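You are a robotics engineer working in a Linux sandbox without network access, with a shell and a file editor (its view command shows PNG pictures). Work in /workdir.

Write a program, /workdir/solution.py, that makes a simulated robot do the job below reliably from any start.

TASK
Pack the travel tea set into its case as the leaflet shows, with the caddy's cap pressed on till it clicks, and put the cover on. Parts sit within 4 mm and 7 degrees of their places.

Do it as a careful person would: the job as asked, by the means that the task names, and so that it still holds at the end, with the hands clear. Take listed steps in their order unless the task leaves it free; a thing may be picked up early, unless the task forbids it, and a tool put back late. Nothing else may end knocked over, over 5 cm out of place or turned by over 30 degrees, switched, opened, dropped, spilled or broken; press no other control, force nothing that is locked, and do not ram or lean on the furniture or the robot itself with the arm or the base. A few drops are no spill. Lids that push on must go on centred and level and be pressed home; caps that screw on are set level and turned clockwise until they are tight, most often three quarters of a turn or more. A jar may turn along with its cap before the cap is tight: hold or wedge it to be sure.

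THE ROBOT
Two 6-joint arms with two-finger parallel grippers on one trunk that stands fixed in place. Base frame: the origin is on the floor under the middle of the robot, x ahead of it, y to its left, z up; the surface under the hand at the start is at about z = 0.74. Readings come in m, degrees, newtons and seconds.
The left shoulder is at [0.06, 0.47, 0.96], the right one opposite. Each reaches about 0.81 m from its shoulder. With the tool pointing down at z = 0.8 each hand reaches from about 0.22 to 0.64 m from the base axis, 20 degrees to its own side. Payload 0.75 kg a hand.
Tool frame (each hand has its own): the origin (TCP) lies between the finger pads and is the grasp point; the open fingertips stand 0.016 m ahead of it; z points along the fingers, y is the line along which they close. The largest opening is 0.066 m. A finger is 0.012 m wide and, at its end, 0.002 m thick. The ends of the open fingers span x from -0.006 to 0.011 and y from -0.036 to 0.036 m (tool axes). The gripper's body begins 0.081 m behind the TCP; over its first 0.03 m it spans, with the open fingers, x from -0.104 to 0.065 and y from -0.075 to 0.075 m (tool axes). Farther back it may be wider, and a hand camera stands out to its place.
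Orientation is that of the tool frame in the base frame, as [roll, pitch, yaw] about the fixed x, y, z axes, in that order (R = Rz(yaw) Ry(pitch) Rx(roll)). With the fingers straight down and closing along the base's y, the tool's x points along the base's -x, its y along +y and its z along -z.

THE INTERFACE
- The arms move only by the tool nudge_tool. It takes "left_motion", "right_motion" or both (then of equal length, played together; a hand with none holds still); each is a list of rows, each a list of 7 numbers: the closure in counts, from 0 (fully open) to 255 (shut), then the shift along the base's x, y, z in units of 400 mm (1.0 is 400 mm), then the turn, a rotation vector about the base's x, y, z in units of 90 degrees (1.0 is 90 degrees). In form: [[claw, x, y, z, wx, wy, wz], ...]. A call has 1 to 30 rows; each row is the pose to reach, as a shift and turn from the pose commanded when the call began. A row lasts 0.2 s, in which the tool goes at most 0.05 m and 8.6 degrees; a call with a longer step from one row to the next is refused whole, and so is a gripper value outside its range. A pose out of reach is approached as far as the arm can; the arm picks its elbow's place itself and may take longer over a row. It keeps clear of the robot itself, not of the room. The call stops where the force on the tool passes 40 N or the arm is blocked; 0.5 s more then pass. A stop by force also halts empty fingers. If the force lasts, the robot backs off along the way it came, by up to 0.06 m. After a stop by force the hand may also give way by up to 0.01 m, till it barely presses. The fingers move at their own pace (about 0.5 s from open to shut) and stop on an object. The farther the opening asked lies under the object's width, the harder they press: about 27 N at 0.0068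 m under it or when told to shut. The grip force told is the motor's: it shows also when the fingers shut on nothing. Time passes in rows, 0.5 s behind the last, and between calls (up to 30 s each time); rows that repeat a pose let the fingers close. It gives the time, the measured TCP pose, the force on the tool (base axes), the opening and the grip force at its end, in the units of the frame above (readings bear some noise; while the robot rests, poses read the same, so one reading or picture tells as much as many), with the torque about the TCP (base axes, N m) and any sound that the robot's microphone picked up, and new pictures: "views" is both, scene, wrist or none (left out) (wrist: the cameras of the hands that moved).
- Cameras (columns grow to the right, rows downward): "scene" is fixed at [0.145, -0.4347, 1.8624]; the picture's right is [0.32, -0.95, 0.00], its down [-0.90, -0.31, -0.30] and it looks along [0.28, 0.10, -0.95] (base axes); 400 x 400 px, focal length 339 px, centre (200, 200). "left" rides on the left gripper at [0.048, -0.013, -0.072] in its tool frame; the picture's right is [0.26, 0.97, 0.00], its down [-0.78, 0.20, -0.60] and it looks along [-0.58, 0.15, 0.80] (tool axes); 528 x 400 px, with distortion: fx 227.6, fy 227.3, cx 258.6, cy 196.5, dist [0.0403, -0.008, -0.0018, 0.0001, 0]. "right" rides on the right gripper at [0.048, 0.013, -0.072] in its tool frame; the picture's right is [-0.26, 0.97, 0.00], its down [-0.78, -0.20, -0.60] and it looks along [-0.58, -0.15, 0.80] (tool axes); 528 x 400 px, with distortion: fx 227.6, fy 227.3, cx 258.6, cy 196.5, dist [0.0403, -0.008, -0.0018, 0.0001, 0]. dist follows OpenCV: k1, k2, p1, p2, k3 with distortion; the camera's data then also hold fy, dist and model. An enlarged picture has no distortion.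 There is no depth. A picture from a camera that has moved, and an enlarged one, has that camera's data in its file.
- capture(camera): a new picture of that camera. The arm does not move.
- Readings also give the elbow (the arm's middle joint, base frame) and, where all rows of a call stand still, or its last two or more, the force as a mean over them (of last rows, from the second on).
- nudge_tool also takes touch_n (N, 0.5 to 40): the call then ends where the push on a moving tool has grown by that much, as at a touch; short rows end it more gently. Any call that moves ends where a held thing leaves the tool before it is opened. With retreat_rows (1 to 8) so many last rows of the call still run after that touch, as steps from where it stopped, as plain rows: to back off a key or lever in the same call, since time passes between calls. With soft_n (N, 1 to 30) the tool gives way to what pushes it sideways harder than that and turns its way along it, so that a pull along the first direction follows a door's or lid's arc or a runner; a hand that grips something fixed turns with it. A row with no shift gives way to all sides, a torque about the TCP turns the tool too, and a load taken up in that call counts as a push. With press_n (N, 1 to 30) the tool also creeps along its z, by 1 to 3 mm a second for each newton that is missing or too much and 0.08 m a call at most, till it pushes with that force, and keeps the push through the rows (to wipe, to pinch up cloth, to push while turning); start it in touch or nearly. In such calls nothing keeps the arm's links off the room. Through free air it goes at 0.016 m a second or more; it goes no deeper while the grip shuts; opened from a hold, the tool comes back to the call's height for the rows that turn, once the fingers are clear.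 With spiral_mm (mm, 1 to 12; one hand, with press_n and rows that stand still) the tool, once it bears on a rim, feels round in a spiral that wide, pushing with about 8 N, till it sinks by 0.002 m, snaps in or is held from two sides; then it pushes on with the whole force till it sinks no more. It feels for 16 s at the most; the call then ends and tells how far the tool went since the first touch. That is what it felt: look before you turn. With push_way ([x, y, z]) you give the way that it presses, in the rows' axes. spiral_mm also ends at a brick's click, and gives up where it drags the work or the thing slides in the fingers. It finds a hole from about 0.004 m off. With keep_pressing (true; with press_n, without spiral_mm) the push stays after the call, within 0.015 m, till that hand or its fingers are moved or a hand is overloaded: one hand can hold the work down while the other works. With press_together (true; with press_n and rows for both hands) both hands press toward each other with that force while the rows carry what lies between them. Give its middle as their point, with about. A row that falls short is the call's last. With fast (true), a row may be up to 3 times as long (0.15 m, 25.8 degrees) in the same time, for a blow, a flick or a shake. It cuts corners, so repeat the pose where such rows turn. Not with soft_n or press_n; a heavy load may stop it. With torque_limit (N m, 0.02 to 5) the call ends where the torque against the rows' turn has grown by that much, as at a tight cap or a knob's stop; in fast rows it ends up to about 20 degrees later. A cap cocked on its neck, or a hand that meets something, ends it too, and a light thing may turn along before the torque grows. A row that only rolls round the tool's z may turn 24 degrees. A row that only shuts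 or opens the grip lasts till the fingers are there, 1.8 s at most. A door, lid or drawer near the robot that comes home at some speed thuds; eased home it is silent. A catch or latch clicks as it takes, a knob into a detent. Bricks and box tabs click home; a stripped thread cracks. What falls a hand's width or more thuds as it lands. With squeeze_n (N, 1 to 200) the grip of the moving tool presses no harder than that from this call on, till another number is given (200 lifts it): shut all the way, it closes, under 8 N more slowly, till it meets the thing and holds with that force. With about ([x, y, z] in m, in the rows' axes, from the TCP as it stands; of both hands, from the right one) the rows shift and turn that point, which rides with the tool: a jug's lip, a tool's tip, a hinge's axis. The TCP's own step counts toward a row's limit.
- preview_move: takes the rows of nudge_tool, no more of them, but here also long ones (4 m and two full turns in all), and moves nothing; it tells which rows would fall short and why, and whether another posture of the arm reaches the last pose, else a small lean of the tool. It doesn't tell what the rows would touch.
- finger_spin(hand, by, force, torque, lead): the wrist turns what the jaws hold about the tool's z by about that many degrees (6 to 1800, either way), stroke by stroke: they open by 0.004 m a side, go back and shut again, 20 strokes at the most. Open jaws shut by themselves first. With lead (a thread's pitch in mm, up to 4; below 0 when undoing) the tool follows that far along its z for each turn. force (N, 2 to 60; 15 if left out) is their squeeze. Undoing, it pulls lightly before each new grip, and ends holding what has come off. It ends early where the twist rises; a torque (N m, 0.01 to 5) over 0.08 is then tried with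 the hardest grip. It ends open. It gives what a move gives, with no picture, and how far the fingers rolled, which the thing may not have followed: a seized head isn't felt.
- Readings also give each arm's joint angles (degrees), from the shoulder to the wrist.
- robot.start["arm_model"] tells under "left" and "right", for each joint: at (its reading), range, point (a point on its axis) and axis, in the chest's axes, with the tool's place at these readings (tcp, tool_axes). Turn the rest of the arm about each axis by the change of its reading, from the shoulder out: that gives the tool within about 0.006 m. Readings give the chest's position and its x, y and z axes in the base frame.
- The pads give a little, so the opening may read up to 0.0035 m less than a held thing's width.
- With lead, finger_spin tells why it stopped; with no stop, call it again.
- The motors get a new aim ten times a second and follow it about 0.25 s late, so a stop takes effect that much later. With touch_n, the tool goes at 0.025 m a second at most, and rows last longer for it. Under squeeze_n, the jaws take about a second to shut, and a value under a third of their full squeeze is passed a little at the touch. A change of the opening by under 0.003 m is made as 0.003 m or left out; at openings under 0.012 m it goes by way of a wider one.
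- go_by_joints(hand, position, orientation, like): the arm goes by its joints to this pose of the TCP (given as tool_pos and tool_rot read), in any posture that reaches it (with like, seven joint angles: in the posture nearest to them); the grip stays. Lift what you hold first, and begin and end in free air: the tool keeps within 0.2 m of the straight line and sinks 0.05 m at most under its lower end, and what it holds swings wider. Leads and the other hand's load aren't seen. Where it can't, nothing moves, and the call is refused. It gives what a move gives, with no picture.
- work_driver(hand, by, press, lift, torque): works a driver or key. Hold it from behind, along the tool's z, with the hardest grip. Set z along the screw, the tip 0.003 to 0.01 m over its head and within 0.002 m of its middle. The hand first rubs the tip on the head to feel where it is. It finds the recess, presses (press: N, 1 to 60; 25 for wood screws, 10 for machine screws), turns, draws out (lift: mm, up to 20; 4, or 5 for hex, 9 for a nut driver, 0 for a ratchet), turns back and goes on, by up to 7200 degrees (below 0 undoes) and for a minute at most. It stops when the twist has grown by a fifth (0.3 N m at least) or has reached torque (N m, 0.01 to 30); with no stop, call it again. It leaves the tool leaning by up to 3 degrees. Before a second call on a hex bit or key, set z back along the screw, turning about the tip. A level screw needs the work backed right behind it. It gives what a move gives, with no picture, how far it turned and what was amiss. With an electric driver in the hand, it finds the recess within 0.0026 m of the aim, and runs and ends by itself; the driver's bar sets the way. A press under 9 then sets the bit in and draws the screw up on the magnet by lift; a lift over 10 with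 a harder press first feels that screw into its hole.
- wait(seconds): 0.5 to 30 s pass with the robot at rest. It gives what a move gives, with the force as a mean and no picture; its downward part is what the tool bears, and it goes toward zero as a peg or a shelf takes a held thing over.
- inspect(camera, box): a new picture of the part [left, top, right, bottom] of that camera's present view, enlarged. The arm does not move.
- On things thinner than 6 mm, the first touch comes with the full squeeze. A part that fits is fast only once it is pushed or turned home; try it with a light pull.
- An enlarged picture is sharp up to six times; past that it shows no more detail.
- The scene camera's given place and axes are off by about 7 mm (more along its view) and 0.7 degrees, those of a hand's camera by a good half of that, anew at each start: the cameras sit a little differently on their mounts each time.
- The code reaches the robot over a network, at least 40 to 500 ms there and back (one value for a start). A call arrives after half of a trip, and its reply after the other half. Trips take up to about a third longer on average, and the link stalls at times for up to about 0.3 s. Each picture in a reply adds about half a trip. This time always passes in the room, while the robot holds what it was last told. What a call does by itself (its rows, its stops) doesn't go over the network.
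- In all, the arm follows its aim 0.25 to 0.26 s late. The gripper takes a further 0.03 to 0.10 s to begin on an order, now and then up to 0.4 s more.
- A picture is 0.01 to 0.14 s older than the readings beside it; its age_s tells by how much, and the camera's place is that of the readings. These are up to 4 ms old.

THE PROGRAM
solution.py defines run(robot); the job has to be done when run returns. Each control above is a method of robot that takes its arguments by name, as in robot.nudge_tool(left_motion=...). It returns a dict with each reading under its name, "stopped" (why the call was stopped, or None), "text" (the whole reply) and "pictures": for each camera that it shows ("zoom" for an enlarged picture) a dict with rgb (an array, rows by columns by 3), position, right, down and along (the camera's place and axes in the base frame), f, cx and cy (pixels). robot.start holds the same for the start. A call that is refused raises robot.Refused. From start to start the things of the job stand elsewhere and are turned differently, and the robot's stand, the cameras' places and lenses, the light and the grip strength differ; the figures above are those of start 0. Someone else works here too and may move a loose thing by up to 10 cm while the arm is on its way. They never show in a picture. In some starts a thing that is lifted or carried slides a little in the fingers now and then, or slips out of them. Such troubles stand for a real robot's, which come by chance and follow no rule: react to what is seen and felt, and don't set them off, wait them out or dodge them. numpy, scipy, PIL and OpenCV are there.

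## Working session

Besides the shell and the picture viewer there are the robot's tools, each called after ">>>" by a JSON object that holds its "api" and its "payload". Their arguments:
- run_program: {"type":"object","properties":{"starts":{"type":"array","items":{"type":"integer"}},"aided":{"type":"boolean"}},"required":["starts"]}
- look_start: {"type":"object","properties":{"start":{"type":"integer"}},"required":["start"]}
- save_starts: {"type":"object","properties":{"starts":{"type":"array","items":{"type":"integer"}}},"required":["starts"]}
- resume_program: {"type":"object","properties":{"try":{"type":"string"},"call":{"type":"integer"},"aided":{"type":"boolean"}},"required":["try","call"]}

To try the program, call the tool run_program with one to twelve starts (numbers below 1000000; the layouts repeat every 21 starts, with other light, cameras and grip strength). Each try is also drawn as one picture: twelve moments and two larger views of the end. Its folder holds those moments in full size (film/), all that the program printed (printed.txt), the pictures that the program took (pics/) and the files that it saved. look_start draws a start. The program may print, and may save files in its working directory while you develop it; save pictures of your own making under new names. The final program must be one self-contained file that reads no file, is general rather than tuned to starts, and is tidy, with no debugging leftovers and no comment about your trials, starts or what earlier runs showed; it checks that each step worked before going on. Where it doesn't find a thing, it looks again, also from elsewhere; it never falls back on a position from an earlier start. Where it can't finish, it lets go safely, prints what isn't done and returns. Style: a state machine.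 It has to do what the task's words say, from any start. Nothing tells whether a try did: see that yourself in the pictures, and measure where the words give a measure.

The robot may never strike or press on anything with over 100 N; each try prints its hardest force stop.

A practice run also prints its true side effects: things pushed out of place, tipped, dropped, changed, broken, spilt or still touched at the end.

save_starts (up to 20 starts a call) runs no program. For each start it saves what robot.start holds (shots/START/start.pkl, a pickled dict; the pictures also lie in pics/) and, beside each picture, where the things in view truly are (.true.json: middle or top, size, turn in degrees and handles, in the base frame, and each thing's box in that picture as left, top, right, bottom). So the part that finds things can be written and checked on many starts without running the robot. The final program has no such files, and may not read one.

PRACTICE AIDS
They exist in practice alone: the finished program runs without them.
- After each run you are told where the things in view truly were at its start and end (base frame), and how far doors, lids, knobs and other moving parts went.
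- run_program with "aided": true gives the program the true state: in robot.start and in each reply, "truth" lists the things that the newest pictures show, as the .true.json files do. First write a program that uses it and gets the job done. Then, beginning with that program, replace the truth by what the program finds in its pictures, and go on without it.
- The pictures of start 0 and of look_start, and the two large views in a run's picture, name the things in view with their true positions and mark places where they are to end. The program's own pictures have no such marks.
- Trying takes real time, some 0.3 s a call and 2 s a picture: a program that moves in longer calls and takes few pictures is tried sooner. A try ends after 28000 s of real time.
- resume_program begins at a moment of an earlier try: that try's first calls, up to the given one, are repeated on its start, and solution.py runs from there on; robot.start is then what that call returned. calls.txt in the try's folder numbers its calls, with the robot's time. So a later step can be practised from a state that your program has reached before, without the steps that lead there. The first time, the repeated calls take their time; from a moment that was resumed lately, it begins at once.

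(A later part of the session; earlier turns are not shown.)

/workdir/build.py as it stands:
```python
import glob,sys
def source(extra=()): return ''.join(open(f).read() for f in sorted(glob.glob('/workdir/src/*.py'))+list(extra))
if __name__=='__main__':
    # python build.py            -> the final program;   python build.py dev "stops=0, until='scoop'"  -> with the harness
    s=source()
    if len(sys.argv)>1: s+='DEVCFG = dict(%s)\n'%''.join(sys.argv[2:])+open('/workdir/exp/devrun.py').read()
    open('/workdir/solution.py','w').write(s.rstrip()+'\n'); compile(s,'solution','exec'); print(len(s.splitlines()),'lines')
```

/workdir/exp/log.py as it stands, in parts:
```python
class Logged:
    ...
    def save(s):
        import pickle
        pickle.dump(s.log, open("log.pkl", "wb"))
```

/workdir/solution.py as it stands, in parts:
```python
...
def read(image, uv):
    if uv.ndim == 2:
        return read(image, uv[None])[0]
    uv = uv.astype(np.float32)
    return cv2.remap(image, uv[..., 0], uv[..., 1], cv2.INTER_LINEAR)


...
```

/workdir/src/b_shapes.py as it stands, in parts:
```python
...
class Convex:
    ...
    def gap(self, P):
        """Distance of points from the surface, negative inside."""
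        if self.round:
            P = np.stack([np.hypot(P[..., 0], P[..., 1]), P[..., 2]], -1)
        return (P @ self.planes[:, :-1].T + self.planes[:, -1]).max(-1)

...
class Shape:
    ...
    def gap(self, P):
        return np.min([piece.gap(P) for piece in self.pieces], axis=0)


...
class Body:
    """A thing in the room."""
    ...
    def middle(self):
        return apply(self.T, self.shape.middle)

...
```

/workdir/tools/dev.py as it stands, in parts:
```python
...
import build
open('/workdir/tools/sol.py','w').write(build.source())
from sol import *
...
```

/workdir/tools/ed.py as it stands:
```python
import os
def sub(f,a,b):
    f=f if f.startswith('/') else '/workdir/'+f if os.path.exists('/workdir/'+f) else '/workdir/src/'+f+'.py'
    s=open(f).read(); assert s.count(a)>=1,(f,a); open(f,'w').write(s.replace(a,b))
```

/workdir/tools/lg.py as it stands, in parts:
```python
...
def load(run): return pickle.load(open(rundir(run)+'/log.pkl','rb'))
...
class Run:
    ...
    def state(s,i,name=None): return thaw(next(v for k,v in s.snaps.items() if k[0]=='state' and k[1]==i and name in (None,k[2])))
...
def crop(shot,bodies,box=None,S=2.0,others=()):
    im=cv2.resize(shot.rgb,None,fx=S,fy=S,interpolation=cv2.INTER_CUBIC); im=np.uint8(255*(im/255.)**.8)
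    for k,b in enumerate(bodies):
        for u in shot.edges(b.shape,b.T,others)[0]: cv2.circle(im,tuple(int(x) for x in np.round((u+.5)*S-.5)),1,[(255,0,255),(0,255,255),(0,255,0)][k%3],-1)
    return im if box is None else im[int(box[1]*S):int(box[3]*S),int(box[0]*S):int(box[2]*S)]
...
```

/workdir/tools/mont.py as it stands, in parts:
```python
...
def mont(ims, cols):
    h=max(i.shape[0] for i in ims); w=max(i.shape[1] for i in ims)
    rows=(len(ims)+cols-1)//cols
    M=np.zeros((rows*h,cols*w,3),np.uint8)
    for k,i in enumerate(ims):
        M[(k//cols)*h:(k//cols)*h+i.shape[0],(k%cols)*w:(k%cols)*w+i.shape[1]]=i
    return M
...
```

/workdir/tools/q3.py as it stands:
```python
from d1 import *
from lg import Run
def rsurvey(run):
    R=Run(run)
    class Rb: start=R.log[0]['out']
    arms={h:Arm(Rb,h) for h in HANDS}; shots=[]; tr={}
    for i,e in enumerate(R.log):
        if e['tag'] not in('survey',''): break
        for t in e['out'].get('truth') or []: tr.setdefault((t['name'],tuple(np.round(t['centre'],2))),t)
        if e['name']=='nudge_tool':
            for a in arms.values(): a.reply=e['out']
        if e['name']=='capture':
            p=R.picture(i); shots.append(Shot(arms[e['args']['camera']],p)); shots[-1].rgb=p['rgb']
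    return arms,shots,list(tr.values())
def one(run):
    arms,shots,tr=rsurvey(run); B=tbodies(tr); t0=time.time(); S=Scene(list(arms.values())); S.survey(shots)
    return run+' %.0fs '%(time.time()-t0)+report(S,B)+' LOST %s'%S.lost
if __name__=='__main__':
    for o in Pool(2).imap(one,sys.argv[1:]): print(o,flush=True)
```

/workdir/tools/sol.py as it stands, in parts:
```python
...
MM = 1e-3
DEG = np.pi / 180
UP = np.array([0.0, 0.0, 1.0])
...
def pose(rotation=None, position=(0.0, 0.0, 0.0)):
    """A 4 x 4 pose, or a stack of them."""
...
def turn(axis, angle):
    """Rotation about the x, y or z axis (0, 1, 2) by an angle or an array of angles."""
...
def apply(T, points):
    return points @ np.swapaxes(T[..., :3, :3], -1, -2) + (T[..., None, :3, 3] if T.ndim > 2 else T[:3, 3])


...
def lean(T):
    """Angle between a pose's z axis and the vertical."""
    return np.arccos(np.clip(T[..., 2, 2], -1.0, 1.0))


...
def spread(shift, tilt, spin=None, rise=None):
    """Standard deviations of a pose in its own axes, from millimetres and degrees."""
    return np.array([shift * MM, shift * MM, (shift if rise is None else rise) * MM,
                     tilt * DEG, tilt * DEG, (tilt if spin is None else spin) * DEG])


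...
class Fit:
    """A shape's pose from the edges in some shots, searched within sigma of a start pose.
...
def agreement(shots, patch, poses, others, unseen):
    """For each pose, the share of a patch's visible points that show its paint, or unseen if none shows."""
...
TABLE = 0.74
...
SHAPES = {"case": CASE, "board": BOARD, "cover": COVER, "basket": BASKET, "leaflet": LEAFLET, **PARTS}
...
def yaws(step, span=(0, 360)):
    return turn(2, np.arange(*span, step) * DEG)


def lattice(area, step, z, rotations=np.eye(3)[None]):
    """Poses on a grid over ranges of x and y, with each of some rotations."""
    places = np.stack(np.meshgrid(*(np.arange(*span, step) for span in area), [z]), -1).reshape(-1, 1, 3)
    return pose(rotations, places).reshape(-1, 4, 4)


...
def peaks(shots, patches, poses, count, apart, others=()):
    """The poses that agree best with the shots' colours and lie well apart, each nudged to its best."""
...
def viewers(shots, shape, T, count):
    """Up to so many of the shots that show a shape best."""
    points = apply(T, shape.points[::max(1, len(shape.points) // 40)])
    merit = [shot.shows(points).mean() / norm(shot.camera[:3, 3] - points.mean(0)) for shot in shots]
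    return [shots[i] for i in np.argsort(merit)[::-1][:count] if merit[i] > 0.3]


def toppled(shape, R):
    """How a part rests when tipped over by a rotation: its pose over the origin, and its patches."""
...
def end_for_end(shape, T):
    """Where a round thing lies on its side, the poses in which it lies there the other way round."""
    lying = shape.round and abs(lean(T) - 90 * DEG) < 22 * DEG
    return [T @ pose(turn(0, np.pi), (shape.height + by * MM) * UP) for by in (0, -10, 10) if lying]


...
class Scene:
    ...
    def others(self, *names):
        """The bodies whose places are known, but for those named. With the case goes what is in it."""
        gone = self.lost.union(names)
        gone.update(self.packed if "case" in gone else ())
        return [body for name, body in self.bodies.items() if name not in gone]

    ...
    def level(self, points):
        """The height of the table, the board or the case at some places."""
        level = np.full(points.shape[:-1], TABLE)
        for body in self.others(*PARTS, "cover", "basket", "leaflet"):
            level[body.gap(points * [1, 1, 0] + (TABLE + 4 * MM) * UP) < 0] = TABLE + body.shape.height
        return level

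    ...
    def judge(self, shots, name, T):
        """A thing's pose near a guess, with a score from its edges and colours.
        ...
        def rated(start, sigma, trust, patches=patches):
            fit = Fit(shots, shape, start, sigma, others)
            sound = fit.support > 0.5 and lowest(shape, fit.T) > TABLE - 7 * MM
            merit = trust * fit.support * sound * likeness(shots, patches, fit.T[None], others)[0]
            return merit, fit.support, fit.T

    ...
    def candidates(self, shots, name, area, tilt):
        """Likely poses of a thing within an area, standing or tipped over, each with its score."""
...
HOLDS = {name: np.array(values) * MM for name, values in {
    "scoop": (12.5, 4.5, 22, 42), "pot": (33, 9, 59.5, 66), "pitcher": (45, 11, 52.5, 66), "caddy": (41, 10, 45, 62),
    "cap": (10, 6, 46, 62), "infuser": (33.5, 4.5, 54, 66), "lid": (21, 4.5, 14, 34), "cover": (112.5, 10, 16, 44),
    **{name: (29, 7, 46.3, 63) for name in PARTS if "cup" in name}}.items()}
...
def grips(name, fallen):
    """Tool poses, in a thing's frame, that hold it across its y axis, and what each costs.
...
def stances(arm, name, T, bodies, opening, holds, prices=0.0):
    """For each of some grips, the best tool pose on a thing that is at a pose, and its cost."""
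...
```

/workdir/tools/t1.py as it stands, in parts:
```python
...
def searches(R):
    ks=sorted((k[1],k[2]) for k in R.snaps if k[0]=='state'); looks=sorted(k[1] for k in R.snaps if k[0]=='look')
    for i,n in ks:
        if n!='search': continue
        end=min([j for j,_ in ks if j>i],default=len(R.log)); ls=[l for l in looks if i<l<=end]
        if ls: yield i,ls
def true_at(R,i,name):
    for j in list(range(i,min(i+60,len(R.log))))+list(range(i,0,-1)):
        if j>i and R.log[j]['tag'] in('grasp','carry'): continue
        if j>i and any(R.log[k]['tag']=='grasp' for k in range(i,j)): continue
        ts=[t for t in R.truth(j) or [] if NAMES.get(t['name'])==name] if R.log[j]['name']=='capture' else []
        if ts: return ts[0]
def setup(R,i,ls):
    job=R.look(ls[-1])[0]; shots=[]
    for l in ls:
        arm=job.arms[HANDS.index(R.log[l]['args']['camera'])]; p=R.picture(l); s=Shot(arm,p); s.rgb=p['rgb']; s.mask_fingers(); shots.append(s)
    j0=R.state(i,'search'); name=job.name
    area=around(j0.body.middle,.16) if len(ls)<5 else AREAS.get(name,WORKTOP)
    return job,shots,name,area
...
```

```bash
cd /workdir/tools && python - <<'EOF'
from ed import sub
sub('/workdir/tools/dev.py',"open('/workdir/tools/sol.py','w').write(build.source())","import os\n_t='/tmp/sol_%d.py'%os.getpid(); _f=open(_t,'w'); _f.write(build.source()); _f.close(); os.replace(_t,'/workdir/tools/sol.py')")
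EOF
(timeout 550 python t1.py '027_start1[035]' > /tmp/t1a.txt 2>&1 & timeout 550 python t1.py '027_start1[79]' > /tmp/t1b.txt 2>&1; wait; cat /tmp/t1a.txt /tmp/t1b.txt)
```

```text
027_start10 109 caddy 3 shots true [0.535, -0.006, 0.779] 0  -> [-1.  7.  0.] tilt 0  3s
027_start10 188 pot 3 shots true [0.553, -0.167, 0.78] 27  -> [1. 5. 0.] tilt 25  3s
027_start10 241 pitcher 3 shots true [0.446, 0.053, 0.778] 0  -> [-2.  7. -0.] tilt 0  1s
027_start10 298 infuser 2 shots true [0.765, 0.123, 0.758] 180  -> [-6. 11.  2.] tilt 178 WRONG 24s
027_start10 303 infuser 17 shots true [0.765, 0.123, 0.758] 180 (outside) -> LOST 67s
027_start13 145 caddy 3 shots true [0.354, 0.001, 0.771] 0  -> [ 1. -2.  0.] tilt 0  4s
027_start13 171 caddy 3 shots true [0.414, -0.054, 0.763] 90  -> [ 2. -1.  2.] tilt 90  26s
027_start13 276 pitcher 3 shots true [0.211, -0.717, 0.027] 92 (outside) -> LOST 18s
027_start13 283 pitcher 17 shots true [0.211, -0.717, 0.027] 92 (outside) -> LOST 52s
027_start13 430 pot 3 shots true [0.576, 0.176, 0.771] 0  -> [-1.  2. -1.] tilt 0  1s
027_start15 140 pitcher 3 shots true [0.584, 0.259, 0.778] 0  -> [ 1. -1. -0.] tilt 0  0s
027_start15 217 caddy 3 shots true [0.64, 0.118, 0.771] 180  -> [ 1. -2.  1.] tilt 179  13s
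027_start15 323 pot 3 shots true [0.773, 0.28, 0.763] 180  -> [ 1. -3. -1.] tilt 179  9s
027_start15 358 infuser 3 shots true [0.327, 0.016, 0.763] 15  -> [ 0. -0.  1.] tilt 15  1s
027_start17 140 pot 3 shots true [0.365, 0.046, 0.771] 0  -> [-0. -1. -1.] tilt 0  1s
027_start17 200 pitcher 3 shots true [0.39, -0.011, 0.767] 92  -> [ 3.  1. -0.] tilt 91  33s
027_start17 354 caddy 3 shots true [0.559, -0.351, 0.786] 63  -> [3. 1. 1.] tilt 63  18s
027_start17 409 infuser 3 shots true [0.576, -0.157, 0.804] 32  -> [3. 1. 0.] tilt 33  41s
027_start17 417 infuser 17 shots true [0.576, -0.157, 0.804] 32  -> [ 6.  2. -5.] tilt 32  59s
027_start19 147 pitcher 3 shots true [0.584, 0.322, 0.776] 31  -> [ 3. -3.  1.] tilt 30  2s
027_start19 253 pot 3 shots true [0.513, -0.118, 0.773] 0  -> [ 2. -2. -1.] tilt 0  1s
027_start19 279 caddy 3 shots true [0.678, 0.14, 0.771] 0  -> [ 2. -1.  0.] tilt 0  0s
027_start19 344 case 3 shots true [0.473, -0.21, 0.753] 0  -> [ 3. -2. -1.] tilt 0  2s
027_start19 398 infuser 3 shots true [0.474, -0.021, 0.765] 81  -> [ -68. -153.   31.] tilt 93 WRONG 38s
```

```bash
cd /workdir/tools && cat > t4.py <<'EOF'
from t1 import *
# t4.py RUN call : candidates of one search, with scores
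run,at=sys.argv[1],int(sys.argv[2])
R=Run(run); ls=dict(searches(R))[at]; job,shots,name,area=setup(R,at,ls); t=true_at(R,at,name); sh=SHAPES[name]; S=job.scene; S.lost.add(name)
print(name,t['centre'],t['tilt'],'packed',list(S.packed),'lost',S.lost)
def show(tag,score,T):
    f=Fit(viewers(shots,sh,T,5),sh,T,spread(.5,.5),S.others(name)); P=toppled(sh,T[:3,:3])[1] if lean(T)>35*DEG else sh.patches
    print(tag,'%.2f'%score,((apply(T,sh.middle)-t['centre'])/MM).round(0),'tilt %.0f'%(lean(T)/DEG),'sup %.2f n%d'%(f.support,f.count),np.array([agreement(shots,p,T[None],S.others(name),-1)[0] for p in P]))
for tilt in (0,55,90,180):
    for score,T,_ in S.candidates(shots,name,area,tilt*DEG): show(tilt,score,T)
best=None
for yaw in (range(0,360,15) if 10<t['tilt']<170 else [0]):
  for dx,dy in ((0,0),(4,0),(-4,0),(0,4),(0,-4)):
    Rm=turn(2,yaw*DEG)@turn(0,t['tilt']*DEG); T=pose(Rm,t['centre']-Rm@sh.middle+[dx*MM,dy*MM,0]); f=Fit(shots,sh,T,spread(3,5),S.others(name))
    if best is None or f.merit>best.merit: best=f
show('TRUE',*S.judge(shots,name,best.T))
save('../out/m1.png',mont([crop(s,[Body('',sh,best.T)],S=1.0) for s in viewers(shots,sh,best.T,3)],3))
EOF
python t4.py 027_start19 398 & python t4.py 027_start2 111 > /tmp/o2.txt; wait; cat /tmp/o2.txt
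```

```text
infuser [0.474, -0.021, 0.765] 81 packed ['white cup', 'black cup', 'pitcher', 'pot', 'caddy'] lost {'infuser'}
0 0.00 [-14.  -2.  -6.] tilt 0 sup 0.39 n337 [ 0.45  0.36 -0.41  0.77]
0 0.00 [ -58. -169.   19.] tilt 0 sup 0.37 n156 [ 0.16  0.54 -0.21  0.52]
0 0.00 [-29. -28.  -7.] tilt 0 sup 0.32 n332 [-0.03  0.14 -0.92  0.68]
0 0.00 [208.  18.  -7.] tilt 0 sup 0.25 n346 [ 0.1   0.68 -0.13  0.7 ]
55 0.00 [214. -91.  12.] tilt 55 sup 0.23 n251 [ 0.62  0.77  0.64 -0.94  0.69]
55 0.00 [ 204. -134.   13.] tilt 55 sup 0.19 n208 [ 0.7   0.67  0.6  -0.38  0.69]
55 0.00 [-16.   0.  11.] tilt 55 sup 0.39 n445 [ 0.81  0.57  0.64 -1.    0.78]
55 0.00 [207.   2.  16.] tilt 70 sup 0.25 n311 [0.66 0.48 0.46 0.53 0.72]
55 0.00 [ 205. -137.    1.] tilt 37 sup 0.22 n292 [ 0.68  0.77  0.62 -1.    0.7 ]
55 0.00 [201.  -9.   6.] tilt 44 sup 0.45 n384 [ 0.78  0.47  0.46 -0.87  0.77]
55 0.00 [-2. -9.  1.] tilt 50 sup 0.42 n431 [ 0.79  0.53  0.78 -1.    0.74]
55 0.00 [-19.  16.   3.] tilt 97 sup 0.46 n347 [ 0.72  0.69  0.67 -0.07  0.67]
90 0.00 [ 205. -110.   15.] tilt 64 sup 0.19 n255 [0.71 0.72 0.6  0.44 0.68]
90 0.00 [ 210. -121.   11.] tilt 95 sup 0.20 n244 [ 0.72  0.58  0.47 -1.    0.67]
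90 0.00 [9. 8. 8.] tilt 89 sup 0.34 n472 [ 0.76  0.59  0.71 -1.    0.66]
90 0.00 [ 8. 15.  7.] tilt 99 sup 0.28 n228 [ 0.7  -1.   -1.    0.73  0.56]
90 0.00 [ -62. -157.   20.] tilt 96 sup 0.29 n133 [ 0.73  0.37 -1.    0.36 -1.  ]
90 0.32 [ -68. -153.   31.] tilt 93 sup 0.62 n207 [ 0.73 -1.   -1.    0.42  0.62]
90 0.00 [ -67. -114.   27.] tilt 92 sup 0.22 n266 [0.79 0.48 0.39 0.45 0.65]
90 0.00 [ -63. -114.   29.] tilt 91 sup 0.23 n303 [0.69 0.52 0.25 0.62 0.67]
90 0.00 [25. -7.  1.] tilt 97 sup 0.33 n395 [ 0.85  0.41  0.57 -0.03  0.35]
90 0.00 [ 24. -13.   6.] tilt 101 sup 0.27 n339 [ 0.79 -1.   -1.    0.81  0.33]
90 0.00 [ 202. -146.   14.] tilt 109 sup 0.34 n239 [ 0.72 -1.   -1.    0.61  0.7 ]
90 0.00 [ 200. -150.    6.] tilt 79 sup 0.20 n197 [ 0.72 -0.3  -0.17  0.33  0.71]
90 0.00 [ -55. -130.   26.] tilt 92 sup 0.23 n301 [0.8  0.56 0.27 0.46 0.66]
90 0.00 [ -52. -128.   28.] tilt 76 sup 0.27 n280 [0.6  0.53 0.33 0.41 0.62]
90 0.00 [ -47. -129.   32.] tilt 83 sup 0.26 n243 [0.8  0.53 0.31 0.42 0.6 ]
90 0.00 [ -39. -124.   34.] tilt 84 sup 0.27 n338 [0.63 0.38 0.22 0.48 0.55]
180 0.00 [ 202. -123.    2.] tilt 170 sup 0.18 n171 [ 0.76 -1.   -1.    0.88  0.73]
180 0.00 [211. -91.   7.] tilt 174 sup 0.25 n168 [ 0.76 -1.   -1.    0.73  0.7 ]
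180 0.00 [202.   9.  -2.] tilt 172 sup 0.15 n212 [ 0.78 -1.   -1.    0.89  0.74]
180 0.00 [ 201. -146.    2.] tilt 173 sup 0.25 n168 [ 0.77 -1.   -1.    0.87  0.7 ]
180 0.00 [ 1. -1. -9.] tilt 167 sup 0.49 n224 [ 0.84 -1.   -1.    0.77  0.73]
180 0.00 [204.  -1.  -2.] tilt 161 sup 0.17 n233 [ 0.79 -1.   -1.    0.8   0.76]
180 0.00 [198. -53.  -6.] tilt 138 sup 0.16 n330 [ 0.79 -1.   -1.    0.73  0.75]
180 0.00 [ -72. -103.   20.] tilt 162 sup 0.23 n191 [ 0.87 -1.   -1.    0.46 -0.12]
TRUE 0.27 [ 2. -1.  1.] tilt 79 sup 0.71 n331 [ 0.84  0.15  0.71 -0.05  0.77]
caddy [0.535, -0.45, 0.786] 99 packed ['white cup', 'black cup'] lost {'caddy'}
0 0.27 [-154. -134.  -15.] tilt 43 sup 0.55 n47 [-1.   -1.    0.65 -1.    0.53]
0 0.00 [-125. -104.  -15.] tilt 0 sup 0.34 n79 [ 0.74 -0.19 -0.19  0.66]
0 0.00 [162. -39. -15.] tilt 0 sup 0.23 n109 [ 0.45 -0.23 -0.24  0.58]
0 0.00 [157.  40. -15.] tilt 0 sup 0.19 n175 [ 0.78 -0.15 -0.16  0.76]
55 0.24 [-161. -138.    1.] tilt 49 sup 0.55 n39 [-1.   -1.    0.56 -1.    0.44]
55 0.00 [168. -15.   3.] tilt 46 sup 0.34 n98 [-1.   -1.    0.65 -1.    0.64]
55 0.00 [-2.  9. 16.] tilt 46 sup 0.38 n313 [ 0.56  0.36  0.33 -1.    0.45]
55 0.00 [170.  11.   2.] tilt 46 sup 0.30 n125 [-0.87 -0.84  0.54 -1.    0.68]
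55 0.00 [-118.  124.   16.] tilt 37 sup 0.37 n29 [-1.   -1.   -1.   -1.    0.42]
55 0.00 [-128.  153.   21.] tilt 58 sup 0.00 n8 [-1.   -1.   -1.   -1.    0.17]
55 0.00 [174. -39.   4.] tilt 38 sup 0.33 n90 [-0.69 -0.64  0.53 -1.    0.64]
55 0.00 [-148.  149.   21.] tilt 68 sup 0.17 n27 [-1.   -0.85 -0.29 -1.    0.24]
90 0.35 [  4. -15.   3.] tilt 82 sup 0.65 n344 [0.5  0.56 0.41 0.71 0.32]
90 0.23 [ 2. -4.  1.] tilt 99 sup 0.73 n345 [ 0.51  0.52  0.15 -0.12  0.44]
90 0.22 [ 2. -4.  1.] tilt 98 sup 0.72 n348 [ 0.51  0.54  0.16 -0.13  0.44]
90 0.35 [  4. -15.   3.] tilt 82 sup 0.64 n343 [0.49 0.56 0.39 0.71 0.32]
90 0.00 [-102.  126.    9.] tilt 86 sup 0.29 n91 [-1.   -1.   -1.   -1.    0.46]
90 0.00 [-102.  116.   11.] tilt 104 sup 0.30 n93 [-0.12 -0.61 -1.   -1.    0.53]
90 0.17 [-127.  151.    7.] tilt 91 sup 0.46 n19 [-1.   -1.   -0.18 -1.    0.08]
90 0.00 [-122.  157.    1.] tilt 93 sup 0.38 n15 [-1.   -1.   -1.   -0.03  0.04]
90 0.17 [-113.  157.   18.] tilt 95 sup 0.42 n18 [-1.   -1.   -1.    0.26 -0.23]
90 0.00 [-122.  164.    8.] tilt 63 sup 0.00 n0 [-1. -1. -1. -1. -1.]
90 0.19 [-112.  134.    4.] tilt 112 sup 0.32 n37 [-0.62 -0.67 -1.   -0.09 -0.8 ]
90 0.16 [-118.  134.    0.] tilt 58 sup 0.50 n16 [-1.   -1.   -0.1  -1.   -0.81]
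90 0.00 [-114.  135.    4.] tilt 83 sup 0.31 n39 [-1.   -1.   -0.1  -1.    0.24]
90 0.00 [-113.  126.   -7.] tilt 114 sup 0.25 n44 [-0.5  -0.56 -1.    0.11 -0.81]
90 0.00 [-159.  159.    4.] tilt 110 sup 0.13 n60 [-1.   -0.63  0.14 -1.    0.16]
90 0.00 [-133.  160.   -0.] tilt 110 sup 0.30 n15 [-1.   -1.   -1.   -0.39 -0.12]
180 0.00 [-120.  156.   10.] tilt 180 sup 0.00 n0 [-1.   -1.   -1.   -1.    0.11]
180 0.00 [-111.  122.   20.] tilt 153 sup 0.31 n42 [-0.69 -1.   -1.    0.24  0.51]
180 0.00 [-4. 15. 10.] tilt 173 sup 0.44 n200 [ 0.09  0.1  -1.    0.41  0.46]
180 0.00 [  6. -27.  -1.] tilt 154 sup 0.38 n182 [ 0.19  0.11 -1.    0.1   0.23]
180 0.00 [-146.  165.    7.] tilt 158 sup 0.17 n27 [-0.63 -0.51 -1.   -1.   -0.05]
180 0.00 [-70.  80.  11.] tilt 172 sup 0.26 n128 [-0.44 -0.56 -1.    0.55  0.43]
180 0.00 [-80. 113.  13.] tilt 159 sup 0.41 n70 [-1.   -1.   -1.    0.29  0.44]
180 0.00 [175. -71. -12.] tilt 164 sup 0.22 n122 [-0.18 -0.21 -1.    0.73  0.71]
TRUE 0.25 [ 2. -4.  1.] tilt 98 sup 0.72 n349 [ 0.51  0.55  0.16 -0.13  0.44]
```

```bash
cd /workdir/tools && python - <<'EOF'
from ed import sub
sub('b_shapes','''    "bare clay": (0.75, 0.4, -0.25, 0.3, 0.07, 0.06),''','''    "bare clay": (0.75, 0.4, -0.25, 0.3, 0.07, 0.06), "steel lit": (1.2, -0.03, 0.03, 0.55, 0.045, 0.055),''')
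sub('f_find','''            if score > max([0.25] + [entry[0] for entry in result]):
                result += [(*self.judge(shots, name, guess), name) for guess in [T] + end_for_end(shape, T)[:1]]
''','''            if score > max([0.25] + [entry[0] for entry in result]):
                result += [(*self.judge(shots, name, guess), name) for guess in [T] + end_for_end(shape, T)[:1]]
''')
EOF
cat > t5.py <<'EOF'
from t1 import *
run,at=sys.argv[1],int(sys.argv[2])
R=Run(run); ls=dict(searches(R))[at]; job,shots,name,area=setup(R,at,ls); t=true_at(R,at,name); sh=SHAPES[name]; S=job.scene; S.lost.add(name)
rest,patches=toppled(sh,turn(0,90*DEG)); others=S.others(name)
poses=lattice(area,.01,TABLE+4*MM,yaws(20)); poses[:,2,3]=np.maximum(S.level(poses[:,:3,3]),poses[:,2,3])
for body in S.others(name,'board'): poses=poses[body.gap(poses[:,:3,3]+10*MM*UP)>(20 if body.name=='leaflet' else 6)*MM]
for score,T in peaks(shots,patches,poses@rest,8,.03,others):
    t0=time.time(); c=apply(T,sh.middle); V=viewers(shots,sh,T,3)
    fits=[Fit(V,sh,pose(Rz,c)@pose(None,-c)@T,spread(7,10),others) for Rz in yaws(30)]
    f=max(fits,key=lambda f:f.merit); s,T2=S.judge(shots,name,f.T)
    print('%.2f'%score,((c-t['centre'])/MM).round(0),np.array([f.support for f in fits]),'-> %.2f'%s,((apply(T2,sh.middle)-t['centre'])/MM).round(0),'%.0f'%(lean(T2)/DEG),'%.1fs'%(time.time()-t0))
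EOF
python t5.py 027_start19 398 & python t5.py 027_start2 111 > /tmp/o2.txt; wait; cat /tmp/o2.txt
```

```text
0.77 [-2. -1.  6.] [0.72 0.39 0.37 0.39 0.39 0.42 0.52 0.43 0.42 0.39 0.35 0.44] -> 0.33 [ 2. -2.  1.] 80 4.9s
0.74 [ 203. -125.    6.] [0.4  0.23 0.17 0.33 0.31 0.27 0.17 0.19 0.22 0.39 0.39 0.41] -> 0.00 [ 225. -116.   10.] 98 3.0s
0.74 [9. 9. 6.] [0.31 0.36 0.4  0.37 0.34 0.36 0.42 0.37 0.55 0.36 0.34 0.35] -> 0.28 [-0. 29. -4.] 84 2.8s
0.73 [ 27. -10.   6.] [0.33 0.46 0.28 0.39 0.29 0.22 0.4  0.41 0.32 0.26 0.24 0.37] -> 0.00 [ 44. -13.  -7.] 99 1.8s
0.72 [ -61. -152.   27.] [0.34 0.38 0.21 0.31 0.32 0.37 0.71 0.75 0.4  0.37 0.39 0.33] -> 0.35 [ -76. -160.   35.] 90 1.2s
0.71 [ -71. -121.   27.] [0.26 0.24 0.19 0.18 0.21 0.23 0.47 0.34 0.2  0.2  0.25 0.21] -> 0.25 [ -75. -130.    1.] 91 1.3s
0.71 [ -62. -111.   27.] [0.27 0.28 0.24 0.31 0.23 0.22 0.27 0.24 0.28 0.45 0.23 0.27] -> 0.00 [ -79. -105.   31.] 92 1.6s
0.70 [ -55. -130.   27.] [0.27 0.24 0.4  0.32 0.26 0.29 0.27 0.25 0.27 0.26 0.26 0.29] -> 0.00 [ -49. -130.   35.] 99 1.6s
0.60 [  1. -14.   2.] [0.64 0.5  0.39 0.41 0.41 0.4  0.73 0.72 0.35 0.43 0.43 0.41] -> 0.25 [ 2. -4.  1.] 98 4.3s
0.49 [ 0. -4.  2.] [0.73 0.4  0.41 0.4  0.34 0.45 0.65 0.43 0.44 0.4  0.36 0.45] -> 0.25 [ 2. -4.  1.] 98 4.4s
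0.45 [-99. 132.   2.] [0.29 0.23 0.35 0.44 0.46 0.39 0.38 0.36 0.31 0.49 0.39 0.35] -> 0.00 [-87. 136.  -0.] 92 0.6s
0.45 [-131.  155.    2.] [0.46 0.37 0.28 0.3  0.34 0.   0.   0.38 0.26 0.22 0.27 0.22] -> 0.00 [-131.  162.    3.] 106 0.4s
0.43 [-120.  154.    2.] [0.49 0.45 0.39 0.35 0.   0.   0.36 0.34 0.   0.   0.   0.  ] -> 0.00 [-102.  169.    8.] 102 0.4s
0.42 [-118.  136.    2.] [0.53 0.47 0.38 0.68 0.4  0.51 0.47 0.43 0.5  0.5  0.44 0.42] -> 0.00 [-119.  152.    1.] 114 0.6s
0.41 [-120.  134.    2.] [0.42 0.45 0.46 0.65 0.38 0.46 0.41 0.42 0.46 0.47 0.49 0.38] -> 0.00 [-118.  143.   -1.] 125 0.6s
0.39 [-151.  155.    2.] [0.45 0.5  0.27 0.35 0.37 0.53 0.   0.27 0.2  0.22 0.2  0.3 ] -> 0.00 [-147.  166.   -7.] 113 0.7s
```

```bash
cd /workdir/tools && python - <<'EOF'
from ed import sub
sub('b_shapes','sole="tin"','sole="steel lit"')
sub('b_shapes','sole="steel")','sole="steel lit")')
sub('f_find','''        options = [] if tipped else [rated(flat, spread(15 if name == "basket" else 5, 0.3, 6, rise=0.7), 1.0)]
''','''        options = [rated(T, spread(6, 9), 0.87) if tipped else rated(flat, spread(15 if name == "basket" else 5, 0.3, 6, rise=0.7), 1.0)]
''')
EOF
(timeout 570 python t1.py '027_start1' infuser caddy pot pitcher > /tmp/t1a.txt 2>&1 & timeout 570 python t1.py '027_start[02-9]' > /tmp/t1b.txt 2>&1; wait; cat /tmp/t1a.txt /tmp/t1b.txt | grep -v "tilt 0  ")
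```

```text
027_start10 188 pot 3 shots true [0.553, -0.167, 0.78] 27  -> [1. 5. 0.] tilt 25  4s
027_start10 298 infuser 2 shots true [0.765, 0.123, 0.758] 180  -> [-6. 11.  3.] tilt 179 WRONG 28s
027_start10 303 infuser 17 shots true [0.765, 0.123, 0.758] 180 (outside) -> [-3. 12. -1.] tilt 177 WRONG 82s
027_start13 171 caddy 3 shots true [0.414, -0.054, 0.763] 90  -> [ 2. -1.  2.] tilt 90  14s
027_start13 276 pitcher 3 shots true [0.211, -0.717, 0.027] 92 (outside) -> LOST 25s
027_start13 283 pitcher 17 shots true [0.211, -0.717, 0.027] 92 (outside) -> LOST 62s
027_start15 217 caddy 3 shots true [0.64, 0.118, 0.771] 180  -> [ 1. -2.  1.] tilt 179  21s
027_start15 323 pot 3 shots true [0.773, 0.28, 0.763] 180  -> [ 1. -3. -1.] tilt 179  19s
027_start15 358 infuser 3 shots true [0.327, 0.016, 0.763] 15  -> [ 0. -0.  1.] tilt 15  3s
027_start17 200 pitcher 3 shots true [0.39, -0.011, 0.767] 92  -> [ 3.  1. -0.] tilt 91  45s
027_start17 354 caddy 3 shots true [0.559, -0.351, 0.786] 63  -> [3. 1. 1.] tilt 62  31s
027_start17 409 infuser 3 shots true [0.576, -0.157, 0.804] 32  -> [3. 1. 0.] tilt 33  50s
027_start17 417 infuser 17 shots true [0.576, -0.157, 0.804] 32  -> [ 6.  2. -5.] tilt 32  86s
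027_start19 147 pitcher 3 shots true [0.584, 0.322, 0.776] 31  -> [ 3. -3.  1.] tilt 30  4s
027_start19 398 infuser 3 shots true [0.474, -0.021, 0.765] 81  -> [ 2. -2.  1.] tilt 80  48s
027_start0 110 caddy 3 shots true [0.651, -0.713, 0.762] 90 (outside) -> LOST 13s
027_start0 117 caddy 17 shots true [0.651, -0.713, 0.762] 90 (outside) -> LOST 74s
027_start2 111 caddy 3 shots true [0.535, -0.45, 0.786] 99  -> [  4. -15.   3.] tilt 82 WRONG 29s
027_start2 248 infuser 3 shots true [0.484, 0.016, 0.771] 14  -> [ 8. -7.  2.] tilt 15  5s
027_start4 145 pitcher 3 shots true [0.326, 0.014, 0.77] 73  -> [0. 2. 2.] tilt 72  14s
027_start4 230 caddy 3 shots true [0.465, -0.001, 0.763] 90  -> [-1.  3.  0.] tilt 90  25s
027_start6 138 pitcher 3 shots true [0.604, 0.325, 0.775] 18  -> [-3.  2.  1.] tilt 18  3s
027_start6 213 pot 3 shots true [0.759, 0.034, 0.766] 180  -> LOST 14s
027_start6 221 pot 17 shots true [0.759, 0.034, 0.766] 180  -> LOST 53s
027_start6 367 caddy 3 shots true [0.738, 0.095, 0.762] 90  -> [-3.  4.  1.] tilt 90  27s
027_start7 113 caddy 3 shots true [0.373, -0.148, 0.786] 60  -> [ 5. -2. -2.] tilt 60  35s
027_start7 225 pitcher 3 shots true [0.635, 0.421, 0.767] 87  -> [ 7. -1.  1.] tilt 87  38s
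027_start8 142 pot 3 shots true [0.436, 0.017, 0.768] 16  -> [-1. -0.  3.] tilt 15  3s
027_start8 256 caddy 3 shots true [0.418, -0.002, 0.776] 54  -> [-1.  1.  1.] tilt 55  16s
027_start9 301 pitcher 3 shots true [0.652, 0.138, 0.767] 92  -> [ 2. -1. -1.] tilt 92  41s
027_start9 383 infuser 3 shots true [0.499, -0.009, 0.758] 180  -> [ 3. -0. -1.] tilt 179  38s
027_start9 390 infuser 17 shots true [0.499, -0.009, 0.758] 180  -> LOST 75s
```

```bash
cd /workdir/tools && python an.py 027_start0; python an.py 027_start7; cat > t6.py <<'EOF'
from lg import *
run,at=sys.argv[1],int(sys.argv[2])
R=Run(run); print([k[1:] for k in R.snaps if k[0]=='state' and at-15<k[1]<at+40])
j=R.state(at,'make_room'); S=j.scene; n=j.name; b=S.bodies[n]; print(n,b.middle,lean(b.T)/DEG)
for o in S.others(n):
    g=o.gap(b.middle[None])[0]
    if g<.15: print('  near',o.name,o.middle,'%.3f'%g)
fallen=bool(lean(b.T)>50*DEG)
for arm in j.arms:
    H,p=grips(n,fallen)
    for tag,bodies in (('free',[]),('all',S.others(n))):
        c,T=stances(arm,n,b.T,bodies,HOLDS[n][3],H,p); k=np.argsort(c)[:6]; print(arm.hand,tag,c[k],k,(180-lean(T[k])/DEG).round(0))
EOF
python t6.py 027_start0 310; python t6.py 027_start7 233
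```

```text
##### 027_start0
survey@0 | black cup Rs | white cup Rs | caddy Rs 
    DROP 109 caddy goal let go at [0.502, -0.465, 0.865] tilt 14 -> [([0.651, -0.713, 0.762], 90)]
       recover@109 search@110 [lost caddy @113] search@117 search@156 Rs search@167 search@174 | pitcher Lt 
    DROP 230 pitcher lift let go at [0.574, 0.104, 0.858] tilt 16 -> [([0.583, 0.106, 0.778], 0)]
       recover@230 search@231 [lost pitcher @234] Lt Rs | pot Lt(22) 
    DROP 306 pot lift let go at [0.685, 0.065, 0.853] tilt 9 -> [([0.677, 0.086, 0.763], 0)]
       recover@306 search@307 [lost pot @310] make_room@310 search@310 make_room@312 make_room@312 search@312 make_room@314 make_room@314 finish@314 
END calls=317 t=835 cpu=253 wall=1471 le
##### 027_start7
survey@0 | black cup Ls | white cup Ls | caddy Ls 
    DROP 112 caddy goal let go at [0.376, -0.121, 0.862] tilt 26 -> [([0.373, -0.148, 0.786], 60)]
       recover@112 search@113 [lost caddy @118] Rs | pot Lt Rs 
    DROP 198 pot seat let go at [0.558, -0.165, 0.86] tilt 42 -> [([0.553, -0.163, 0.773], 0)]
       recover@198 search@199 [lost pot @203] | pitcher Lt 
    DROP 224 pitcher lift let go at [0.687, 0.388, 0.862] tilt 25 -> [([0.635, 0.421, 0.767], 87)]
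       recover@224 search@225 [lost pitcher @229] make_room@233 search@233 make_room@240 | infuser Lt 
    DROP 255 infuser way let go at [0.348, 0.111, 0.853] tilt 21 -> [([0.317, 0.078, 0.758], 0)]
       recover@255 search@256 [lost infuser,green cup @260] make_room@264 search@264 [lost pitcher @267] make_room@271 make_room@271 finish@271 
END calls=273 t=694 cpu=322 wall=1556 le
[(299, 'grasp'), (300, 'carry'), (306, 'recover'), (307, 'select'), (307, 'search'), (310, 'select'), (310, 'make_room'), (310, 'search'), (312, 'select'), (312, 'make_room'), (312, 'search'), (314, 'select'), (314, 'make_room'), (314, 'finish')]
pot [0.68 0.08 0.76] 3.4150945850063763e-06
  near board [ 0.46 -0.03  0.74] 0.058
  near basket [0.5  0.3  0.81] 0.055
left free [3.68 3.8  4.05 4.39 4.42 5.31] [25  7 22 28  6 39] [49. 52. 46. 52. 46. 55.]
left all [inf inf inf inf inf inf] [0 1 2 3 4 5] [ 0.  9. 18. 26. 33. 40.]
right free [inf inf inf inf inf inf] [0 1 2 3 4 5] [ 0.  9. 18. 26. 33. 40.]
right all [inf inf inf inf inf inf] [0 1 2 3 4 5] [ 0.  9. 18. 26. 33. 40.]
[(224, 'recover'), (225, 'select'), (225, 'search'), (233, 'select'), (233, 'make_room'), (233, 'search'), (240, 'select'), (240, 'make_room'), (240, 'approach'), (247, 'grasp'), (248, 'carry'), (255, 'recover'), (256, 'select'), (256, 'search'), (264, 'select'), (264, 'make_room'), (264, 'search'), (271, 'select'), (271, 'make_room'), (271, 'finish')]
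pitcher [0.64 0.42 0.77] 86.6994494180968
  near board [0.47 0.27 0.74] 0.021
  near basket [0.5  0.6  0.81] 0.043
  near lid [0.5  0.34 0.76] 0.137
  near infuser [0.68 0.29 0.76] 0.108
left free [0.08 0.18 1.85 2.06 2.3  2.7 ] [52 50 51  7 53 39] [ 3. 12. 12. 35.  3. 32.]
left all [inf inf inf inf inf inf] [0 1 2 3 4 5] [ 87.  96. 105. 113. 120. 127.]
right free [inf inf inf inf inf inf] [0 1 2 3 4 5] [ 87.  96. 105. 113. 120. 127.]
right all [inf inf inf inf inf inf] [0 1 2 3 4 5] [ 87.  96. 105. 113. 120. 127.]
```

```bash
cd /workdir/tools && timeout 575 python q3.py 025_start1 025_start18 025_start16 025_start14 025_start58 025_start42 025_start44 025_start47 025_start52 025_start54 025_start55 025_start61 027_start0 027_start2 027_start4 027_start6 2>&1 | cut -c1-330
```

```text
025_start1 71s off[-1.  3.  0.] 9 5 cas2 boa1 cov2 bas3 lea2 sco1 gre1 blu1 whi3(t64-1) bla0 pot1 pit1 cad1 cap1 inf1 lid1 LOST set()
025_start18 55s off[ 3.  2. -0.] 4 13 cas1 boa1 cov3 bas3 lea3(y-2) sco1 gre1 blu1 whi1 bla1 pot1 pit2(t18-1) cad1 cap0 inf0 lid1 LOST set()
025_start16 57s off[ 3.  1. -0.] 14 6 cas2 boa1 cov3 bas1 lea3 sco1(t42+4) gre1 blu1 whi1 bla1 pot1 pit1 cad0 cap1 inf1 lid1 LOST set()
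025_start14 77s off[ 1. -5.  0.] 7 4 cas3 boa1 cov7 bas5 lea7 sco2 gre1 blu2 whi4(t65-1) bla1 pot2(t19-1) pit2 cad2 cap1 inf1 lid2 LOST set()
025_start58 61s off[ 4.  0. -0.] 10 4 cas3 boa1 cov4 bas2 lea2 sco2(t42-1) gre1 blu1 whi2 bla1 pot1 pit1 cad0 cap1 inf1 lid1 LOST set()
025_start42 56s off[ 5. -3. -0.] 16 5 cas4 boa1 cov7 bas3 lea7 sco2 gre1 blu1 whi2 bla1 pot2 pit2 cad2 cap1 inf1 lid1 LOST set()
025_start44 45s off[ 8. -5. -0.] 19 5 cas5 boa1 cov10 bas5 lea4(y-3) sco2 gre4 blu2 whi3 bla1 pot1 pit2 cad3 cap1 inf2 lid1 LOST set()
025_start47 67s off[ 0.  5. -0.] 5 8 cas2 boa1 cov4 bas3 lea8 sco1 gre1 blu1 whi2(t64-1) bla1 pot1 pit1 cad0 cap1 inf1 lid1 LOST set()
025_start52 44s off[0. 3. 0.] 4 5 cas2 boa1 cov4 bas2 lea8 sco1 gre0 blu1 whi1 bla1 pot1 pit1(t14-1) cad1 cap1 inf2 lid1 LOST set()
025_start54 63s off[ 5. -1.  0.] 8 8 cas1 boa1 cov2 bas2 lea7(y-3) sco0 gre1 blu1 whi2(t65-2) bla1 pot1 pit1 cad1 cap1 inf1 lid1 LOST set()
025_start55 50s off[3. 1. 0.] 8 8 cas2 boa1 cov3 bas2 lea5 sco1 gre1(t18-1) blu1 whi0 bla0 pot0 pit1 cad0 cap1 inf1 lid1 LOST set()
025_start61 54s off[ 3. -4. -0.] 9 7 cas2 boa1 cov5 bas3 lea7 sco6(t18-18) gre0 blu2 whi2 bla1 pot1 pit2 cad2 cap0 inf1 lid1 LOST set()
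027_start0 56s off[ 5. -2. -0.] 12 4 cas3 boa1 cov6 bas4 lea9 sco2 gre1 blu1 whi2 bla1 pot2 pit2 cad2 cap1 inf1 lid1 LOST set()
027_start2 51s off[ 8. -4. -0.] 15 6 cas4 boa1 cov9 bas3 lea3 sco3 gre4 blu1 whi3 bla1 pot1 pit2 cad3 cap1 inf2 lid1 LOST set()
027_start4 48s off[1. 2. 0.] 5 4 cas3 boa1 cov4 bas3 lea7 sco1 gre1 blu1 whi2 bla1 pot1 pit1 cad2 cap1 inf0 lid1 LOST set()
027_start6 37s off[-1. -0. -0.] 4 8 cas2 boa1 cov4 bas2 lea6 sco1 gre0 blu1 whi1 bla1 pot1 pit1 cad1 cap1 inf1 lid1 LOST set()
```

```bash
cd /workdir/tools && timeout 575 python r39.py 027 2>&1 | cut -c1-200 | tail -60
```

```text
410
Traceback (most recent call last):
  File "/workdir/tools/r39.py", line 22, in <module>
    for n in SEATS: print(n,np.percentile([r[6][0] for r in rows if r[3]==n],[0,2,10,50]))
                            ~~~~~~~~~~~~~^^^^^^^^^^^^^^^^^^^^^^^^^^^^^^^^^^^^^^^^^^^^^^^^
IndexError: index -1 is out of bounds for axis 0 with size 0
```

```bash
cd /workdir/tools && cat > r40.py <<'EOF'
from lg import *
rows=pickle.load(open('../out/r39.pkl','rb'))
for r in rows:
    if r[4] or abs(r[7][3]-r[5])>4 or r[7][0]<.7: print(*r[:6],'| %.2f n%d %s %.0f'%(*r[6][:2],r[6][2].round(0),r[6][3]),'| %.2f n%d %s %.0f'%(*r[7][:2],r[7][2].round(0),r[7][3]) if r[4] else '')
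EOF
python r40.py; grep -n "look 20[4-9]\|look 21[0-9]" ../runs/027_start13/trace.txt | cut -c1-220
```

```text
027_start10 80 line_up black cup True 1 | 0.82 n68 [ 3.  5. -0.] 0 | 0.91 n70 [ 4.  6. -2.] 1
027_start13 212 insert caddy False 6 | 0.75 n77 [  3.  -6. -20.] 1 
027_start13 472 carry pot True 1 | 0.78 n64 [0. 1. 0.] 0 | 0.87 n62 [-0.  1.  1.] 0
027_start17 102 carry black cup True 0 | 0.79 n59 [-0. -1.  1.] 1 | 0.87 n61 [-0. -0. -2.] 1
027_start6 79 carry black cup True 0 | 0.80 n60 [-2.  1.  1.] 1 | 0.89 n61 [-1.  1. -2.] 0
027_start7 52 carry black cup True 0 | 0.83 n63 [ 8. -1.  1.] 1 | 0.90 n65 [ 8. -1. -2.] 0
027_start9 319 carry pitcher True 92 | 0.72 n58 [ 4.  0. -0.] 90 | 0.81 n58 [ 4. -0. -1.] 88
027_start9 351 line_up pitcher False 5 | 0.76 n76 [ 0. -1.  3.] 0 
027_start9 355 line_up pitcher False 6 | 0.68 n80 [-0.  0.  3.] 3 
92:   look 208: 3 seen  | held 0.83 [  2.   -5.5 -22.7] tilt 6/0 grip [-13.    1.4 -16.4   1.3  -5.7  -0.1]
95:   look 212: 3 seen  | held 0.75 [  4.1  -6.5 -21.4] tilt 1/6 grip [-12.9   1.3 -16.6   2.2  -5.7  -0.3]
97:   look 216: 2 seen | caddy UNSEEN [-0.9  4.5 -8.4] tilt 1/21 
```

```bash
cd /workdir && python build.py && awk 'length>120{print FILENAME":"FNR": "length}' src/*.py | wc -l; which pyflakes black ruff flake8 pylint 2>/dev/null; python - <<'EOF'
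import ast,re,collections
s=open('/workdir/solution.py').read(); t=ast.parse(s)
names=collections.Counter(re.findall(r'[A-Za-z_]\w*',s))
for n in ast.walk(t):
    if isinstance(n,(ast.FunctionDef,ast.ClassDef)):
        if names[n.name]<2: print('unused',n.name)
        if not ast.get_docstring(n) and n.name!='__init__': print('nodoc',n.name,end='; ')
    if isinstance(n,ast.Name) and isinstance(n.ctx,ast.Store) and names[n.id]<2: print('unused var',n.id)
EOF
```

```text
1911 lines
28
nodoc exp6; nodoc log6; nodoc apply; nodoc shifted; nodoc unit; nodoc capped; nodoc heading; nodoc box; nodoc line; nodoc cup; nodoc trough; nodoc camera_pose; nodoc read; nodoc yaws; nodoc around; nodoc lowest; nodoc backed; nodoc run; nodoc gap; nodoc corner; nodoc middle; nodoc gap; nodoc tool; nodoc camera; nodoc reading; nodoc q; nodoc width; nodoc look; nodoc carry_along; nodoc table; nodoc best; nodoc run; nodoc step; nodoc body; nodoc holding; nodoc park; nodoc grasp; nodoc release; nodoc colours; nodoc rated; nodoc take; 
```

```bash
cd /workdir && awk 'length>120{print FILENAME":"FNR": "$0}' src/*.py
```

```text
src/b_shapes.py:143: PAINTS = {name + " lit": values + np.float32([0.25, 0, 0, 0.15, 0.01, 0.01]) for name, values in PAINTS.items()} | PAINTS
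src/b_shapes.py:169:            for a, b in (((0, 2.7), (3.3, 3.1)), ((3.3, 3.1), (6.5, 5.5)), ((6.5, 5.5), (8.05, 11)), ((8.05, 14.3), (10.9, 14.3)))],
src/b_shapes.py:174:             [(0, 0), (4, 0.6), (8, 2.7), (6.5, 5.5), (0, 2.7)], [(8, 2.7), (10.9, 9), (10.9, 14.3), (8.05, 14.3), (6.5, 5.5)])]),
src/b_shapes.py:179:     "pot": vessel([(21, 0), (27.7, 6), (29.55, 11), (30, 17), (29.75, 30), (28.45, 44.9)], 26.95, 1.05, "clay inside", "clay", "bare clay"),
src/b_shapes.py:180:     "pitcher": vessel([(19, 0), (24.6, 6), (26.45, 11), (27.05, 17), (26.35, 35), (24.95, 59.1)], 23.8, 1.2, "cream inside", "cream"),
src/b_shapes.py:212:      spots([(x + i, y + j, FLOOR + 1) for x, y, _ in list(POCKETS.values())[4:] for i, j in ((-7, 0), (7, 0), (0, 7), (0, -7))], "wood"),
src/b_shapes.py:231:     [spots([(-96.5 + 0.364 * z, y, z) for y in range(-195, 196, 30) for z in (8, 50)], "paper", normal=(-0.94, 0, 0.34)),
src/b_shapes.py:232:      spots([(-96.5 + 0.364 * z, y, z) for y in (-200, 200) for z in range(20, 200, 30)], "paper", normal=(-0.94, 0, 0.34)),
src/b_shapes.py:233:      spots([(-108, y, 0) for y in range(-200, 201, 25)] + [(x, y, 0) for x in (-90, -70) for y in (-230, 230)], "table")])
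src/b_shapes.py:254:             (5.1, 0, TIP), (5.1, 2.5, TIP), (13.5, 17.5, -21), (27, 6, -47), (19, 25, -47), (22, 8, -75), (20, 27, -75))]))
src/b_shapes.py:256:         edges += [line(corner(4, 0, TIP), corner(-4, 0, TIP), 1.0), line(corner(5.1, 2.5, TIP), corner(13.45, 17.5, -21), 2.5),
src/b_shapes.py:279:     tops = [(apply(body.T, points), normals, paints) for body in shape.contents[:5] for points, normals, paints in body.shape.patches[:1]]
src/c_view.py:127:             rise, fall = (np.maximum((middle - side) / level @ np.float32([0.3, 0.45, 0.75]), 0) for side in (before, after))
src/f_find.py:5: AREAS = {"case": ((0.3, 0.7), (-0.5, 0.2)), "board": ((0.35, 0.65), (-0.15, 0.42)), "cover": ((0.3, 0.7), (-0.85, -0.25)),
src/f_find.py:51:     patches = [(points, normals, (paints[0] + " lit",)) for points, normals, paints in shape.patches[-2::-1]] + shape.sole
src/f_find.py:207:                         fit = Fit([shot], shape, Fit([shot], shape, start, spread(8, 3.5, rise=15)).T, spread(4, 2, rise=8))
src/f_find.py:232:         options = [rated(T, spread(6, 9), 0.87) if tipped else rated(flat, spread(15 if name == "basket" else 5, 0.3, 6, rise=0.7), 1.0)]
src/f_find.py:297:         firm, standing = Fit([shot], shape, body.T, spread(2.0, 0.8), others, shot.tool), spread(2.5, 0.5, 2.5, rise=1.2)
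src/f_find.py:298:         starts = [(flat, standing)] + [(T, spread(4, 4)) for T in [body.T] + end_for_end(shape, body.T)] if loose else []
src/f_find.py:325:                 if fit.support < 0.5 or (fit.support < 0.8 and body.name in PARTS and self.shown(shot, body.name, fit.T) < 0.17):
src/g_plan.py:62:     flanges = [(PAD_X + s * x, side * (width / MM / 2 + y), z) for side in (-1, 1) for s in (-1, 1) for y in (28, 37) for x, z in FLANGE]
src/g_plan.py:127:         way = np.stack([backed(T, by) for by in (0.025, 0.05, BACK_OFF)] + [shifted(T, share * lift) for share in (0.4, 1)])
src/g_plan.py:130:         cost[fresh] += np.where((tips.min(0) > -0.3 * MM) & (room > -2.5 * MM), 2 * (1 - spare / 0.02) ** 4 + np.exp(-room / MM), np.inf)
src/g_plan.py:163:         costs[(norm(spots[:, :2, 3] - spot[:2, 3], axis=1) < 0.04) & (np.abs(spots[:, :3, 0] @ spot[:3, 0]) > 0.95)] = np.inf
src/g_plan.py:183:         return Leg(costs[k] + onward, name, arm, grips(name, fallen)[0][k], origin, sources[arm][1][k], goal, targets[arm][1][k])
src/g_plan.py:242:         needed = np.min([room[k] - 2 * MM + 0.2 * norm(tools[:, :3, 3] - tools[k, :3, 3], axis=1) for k in (0, -1)], axis=0)
src/h_job.py:11: STEPS = [["scoop"], [name for name in PARTS if "cup" in name], ["pot", "pitcher", "caddy"], ["cap"], ["infuser"], ["lid"], ["cover"]]
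src/h_job.py:337:             self.scene.enter(self.name, self.scene.flat(self.name, self.body.T) if self.name == "scoop" else self.body.T)
```

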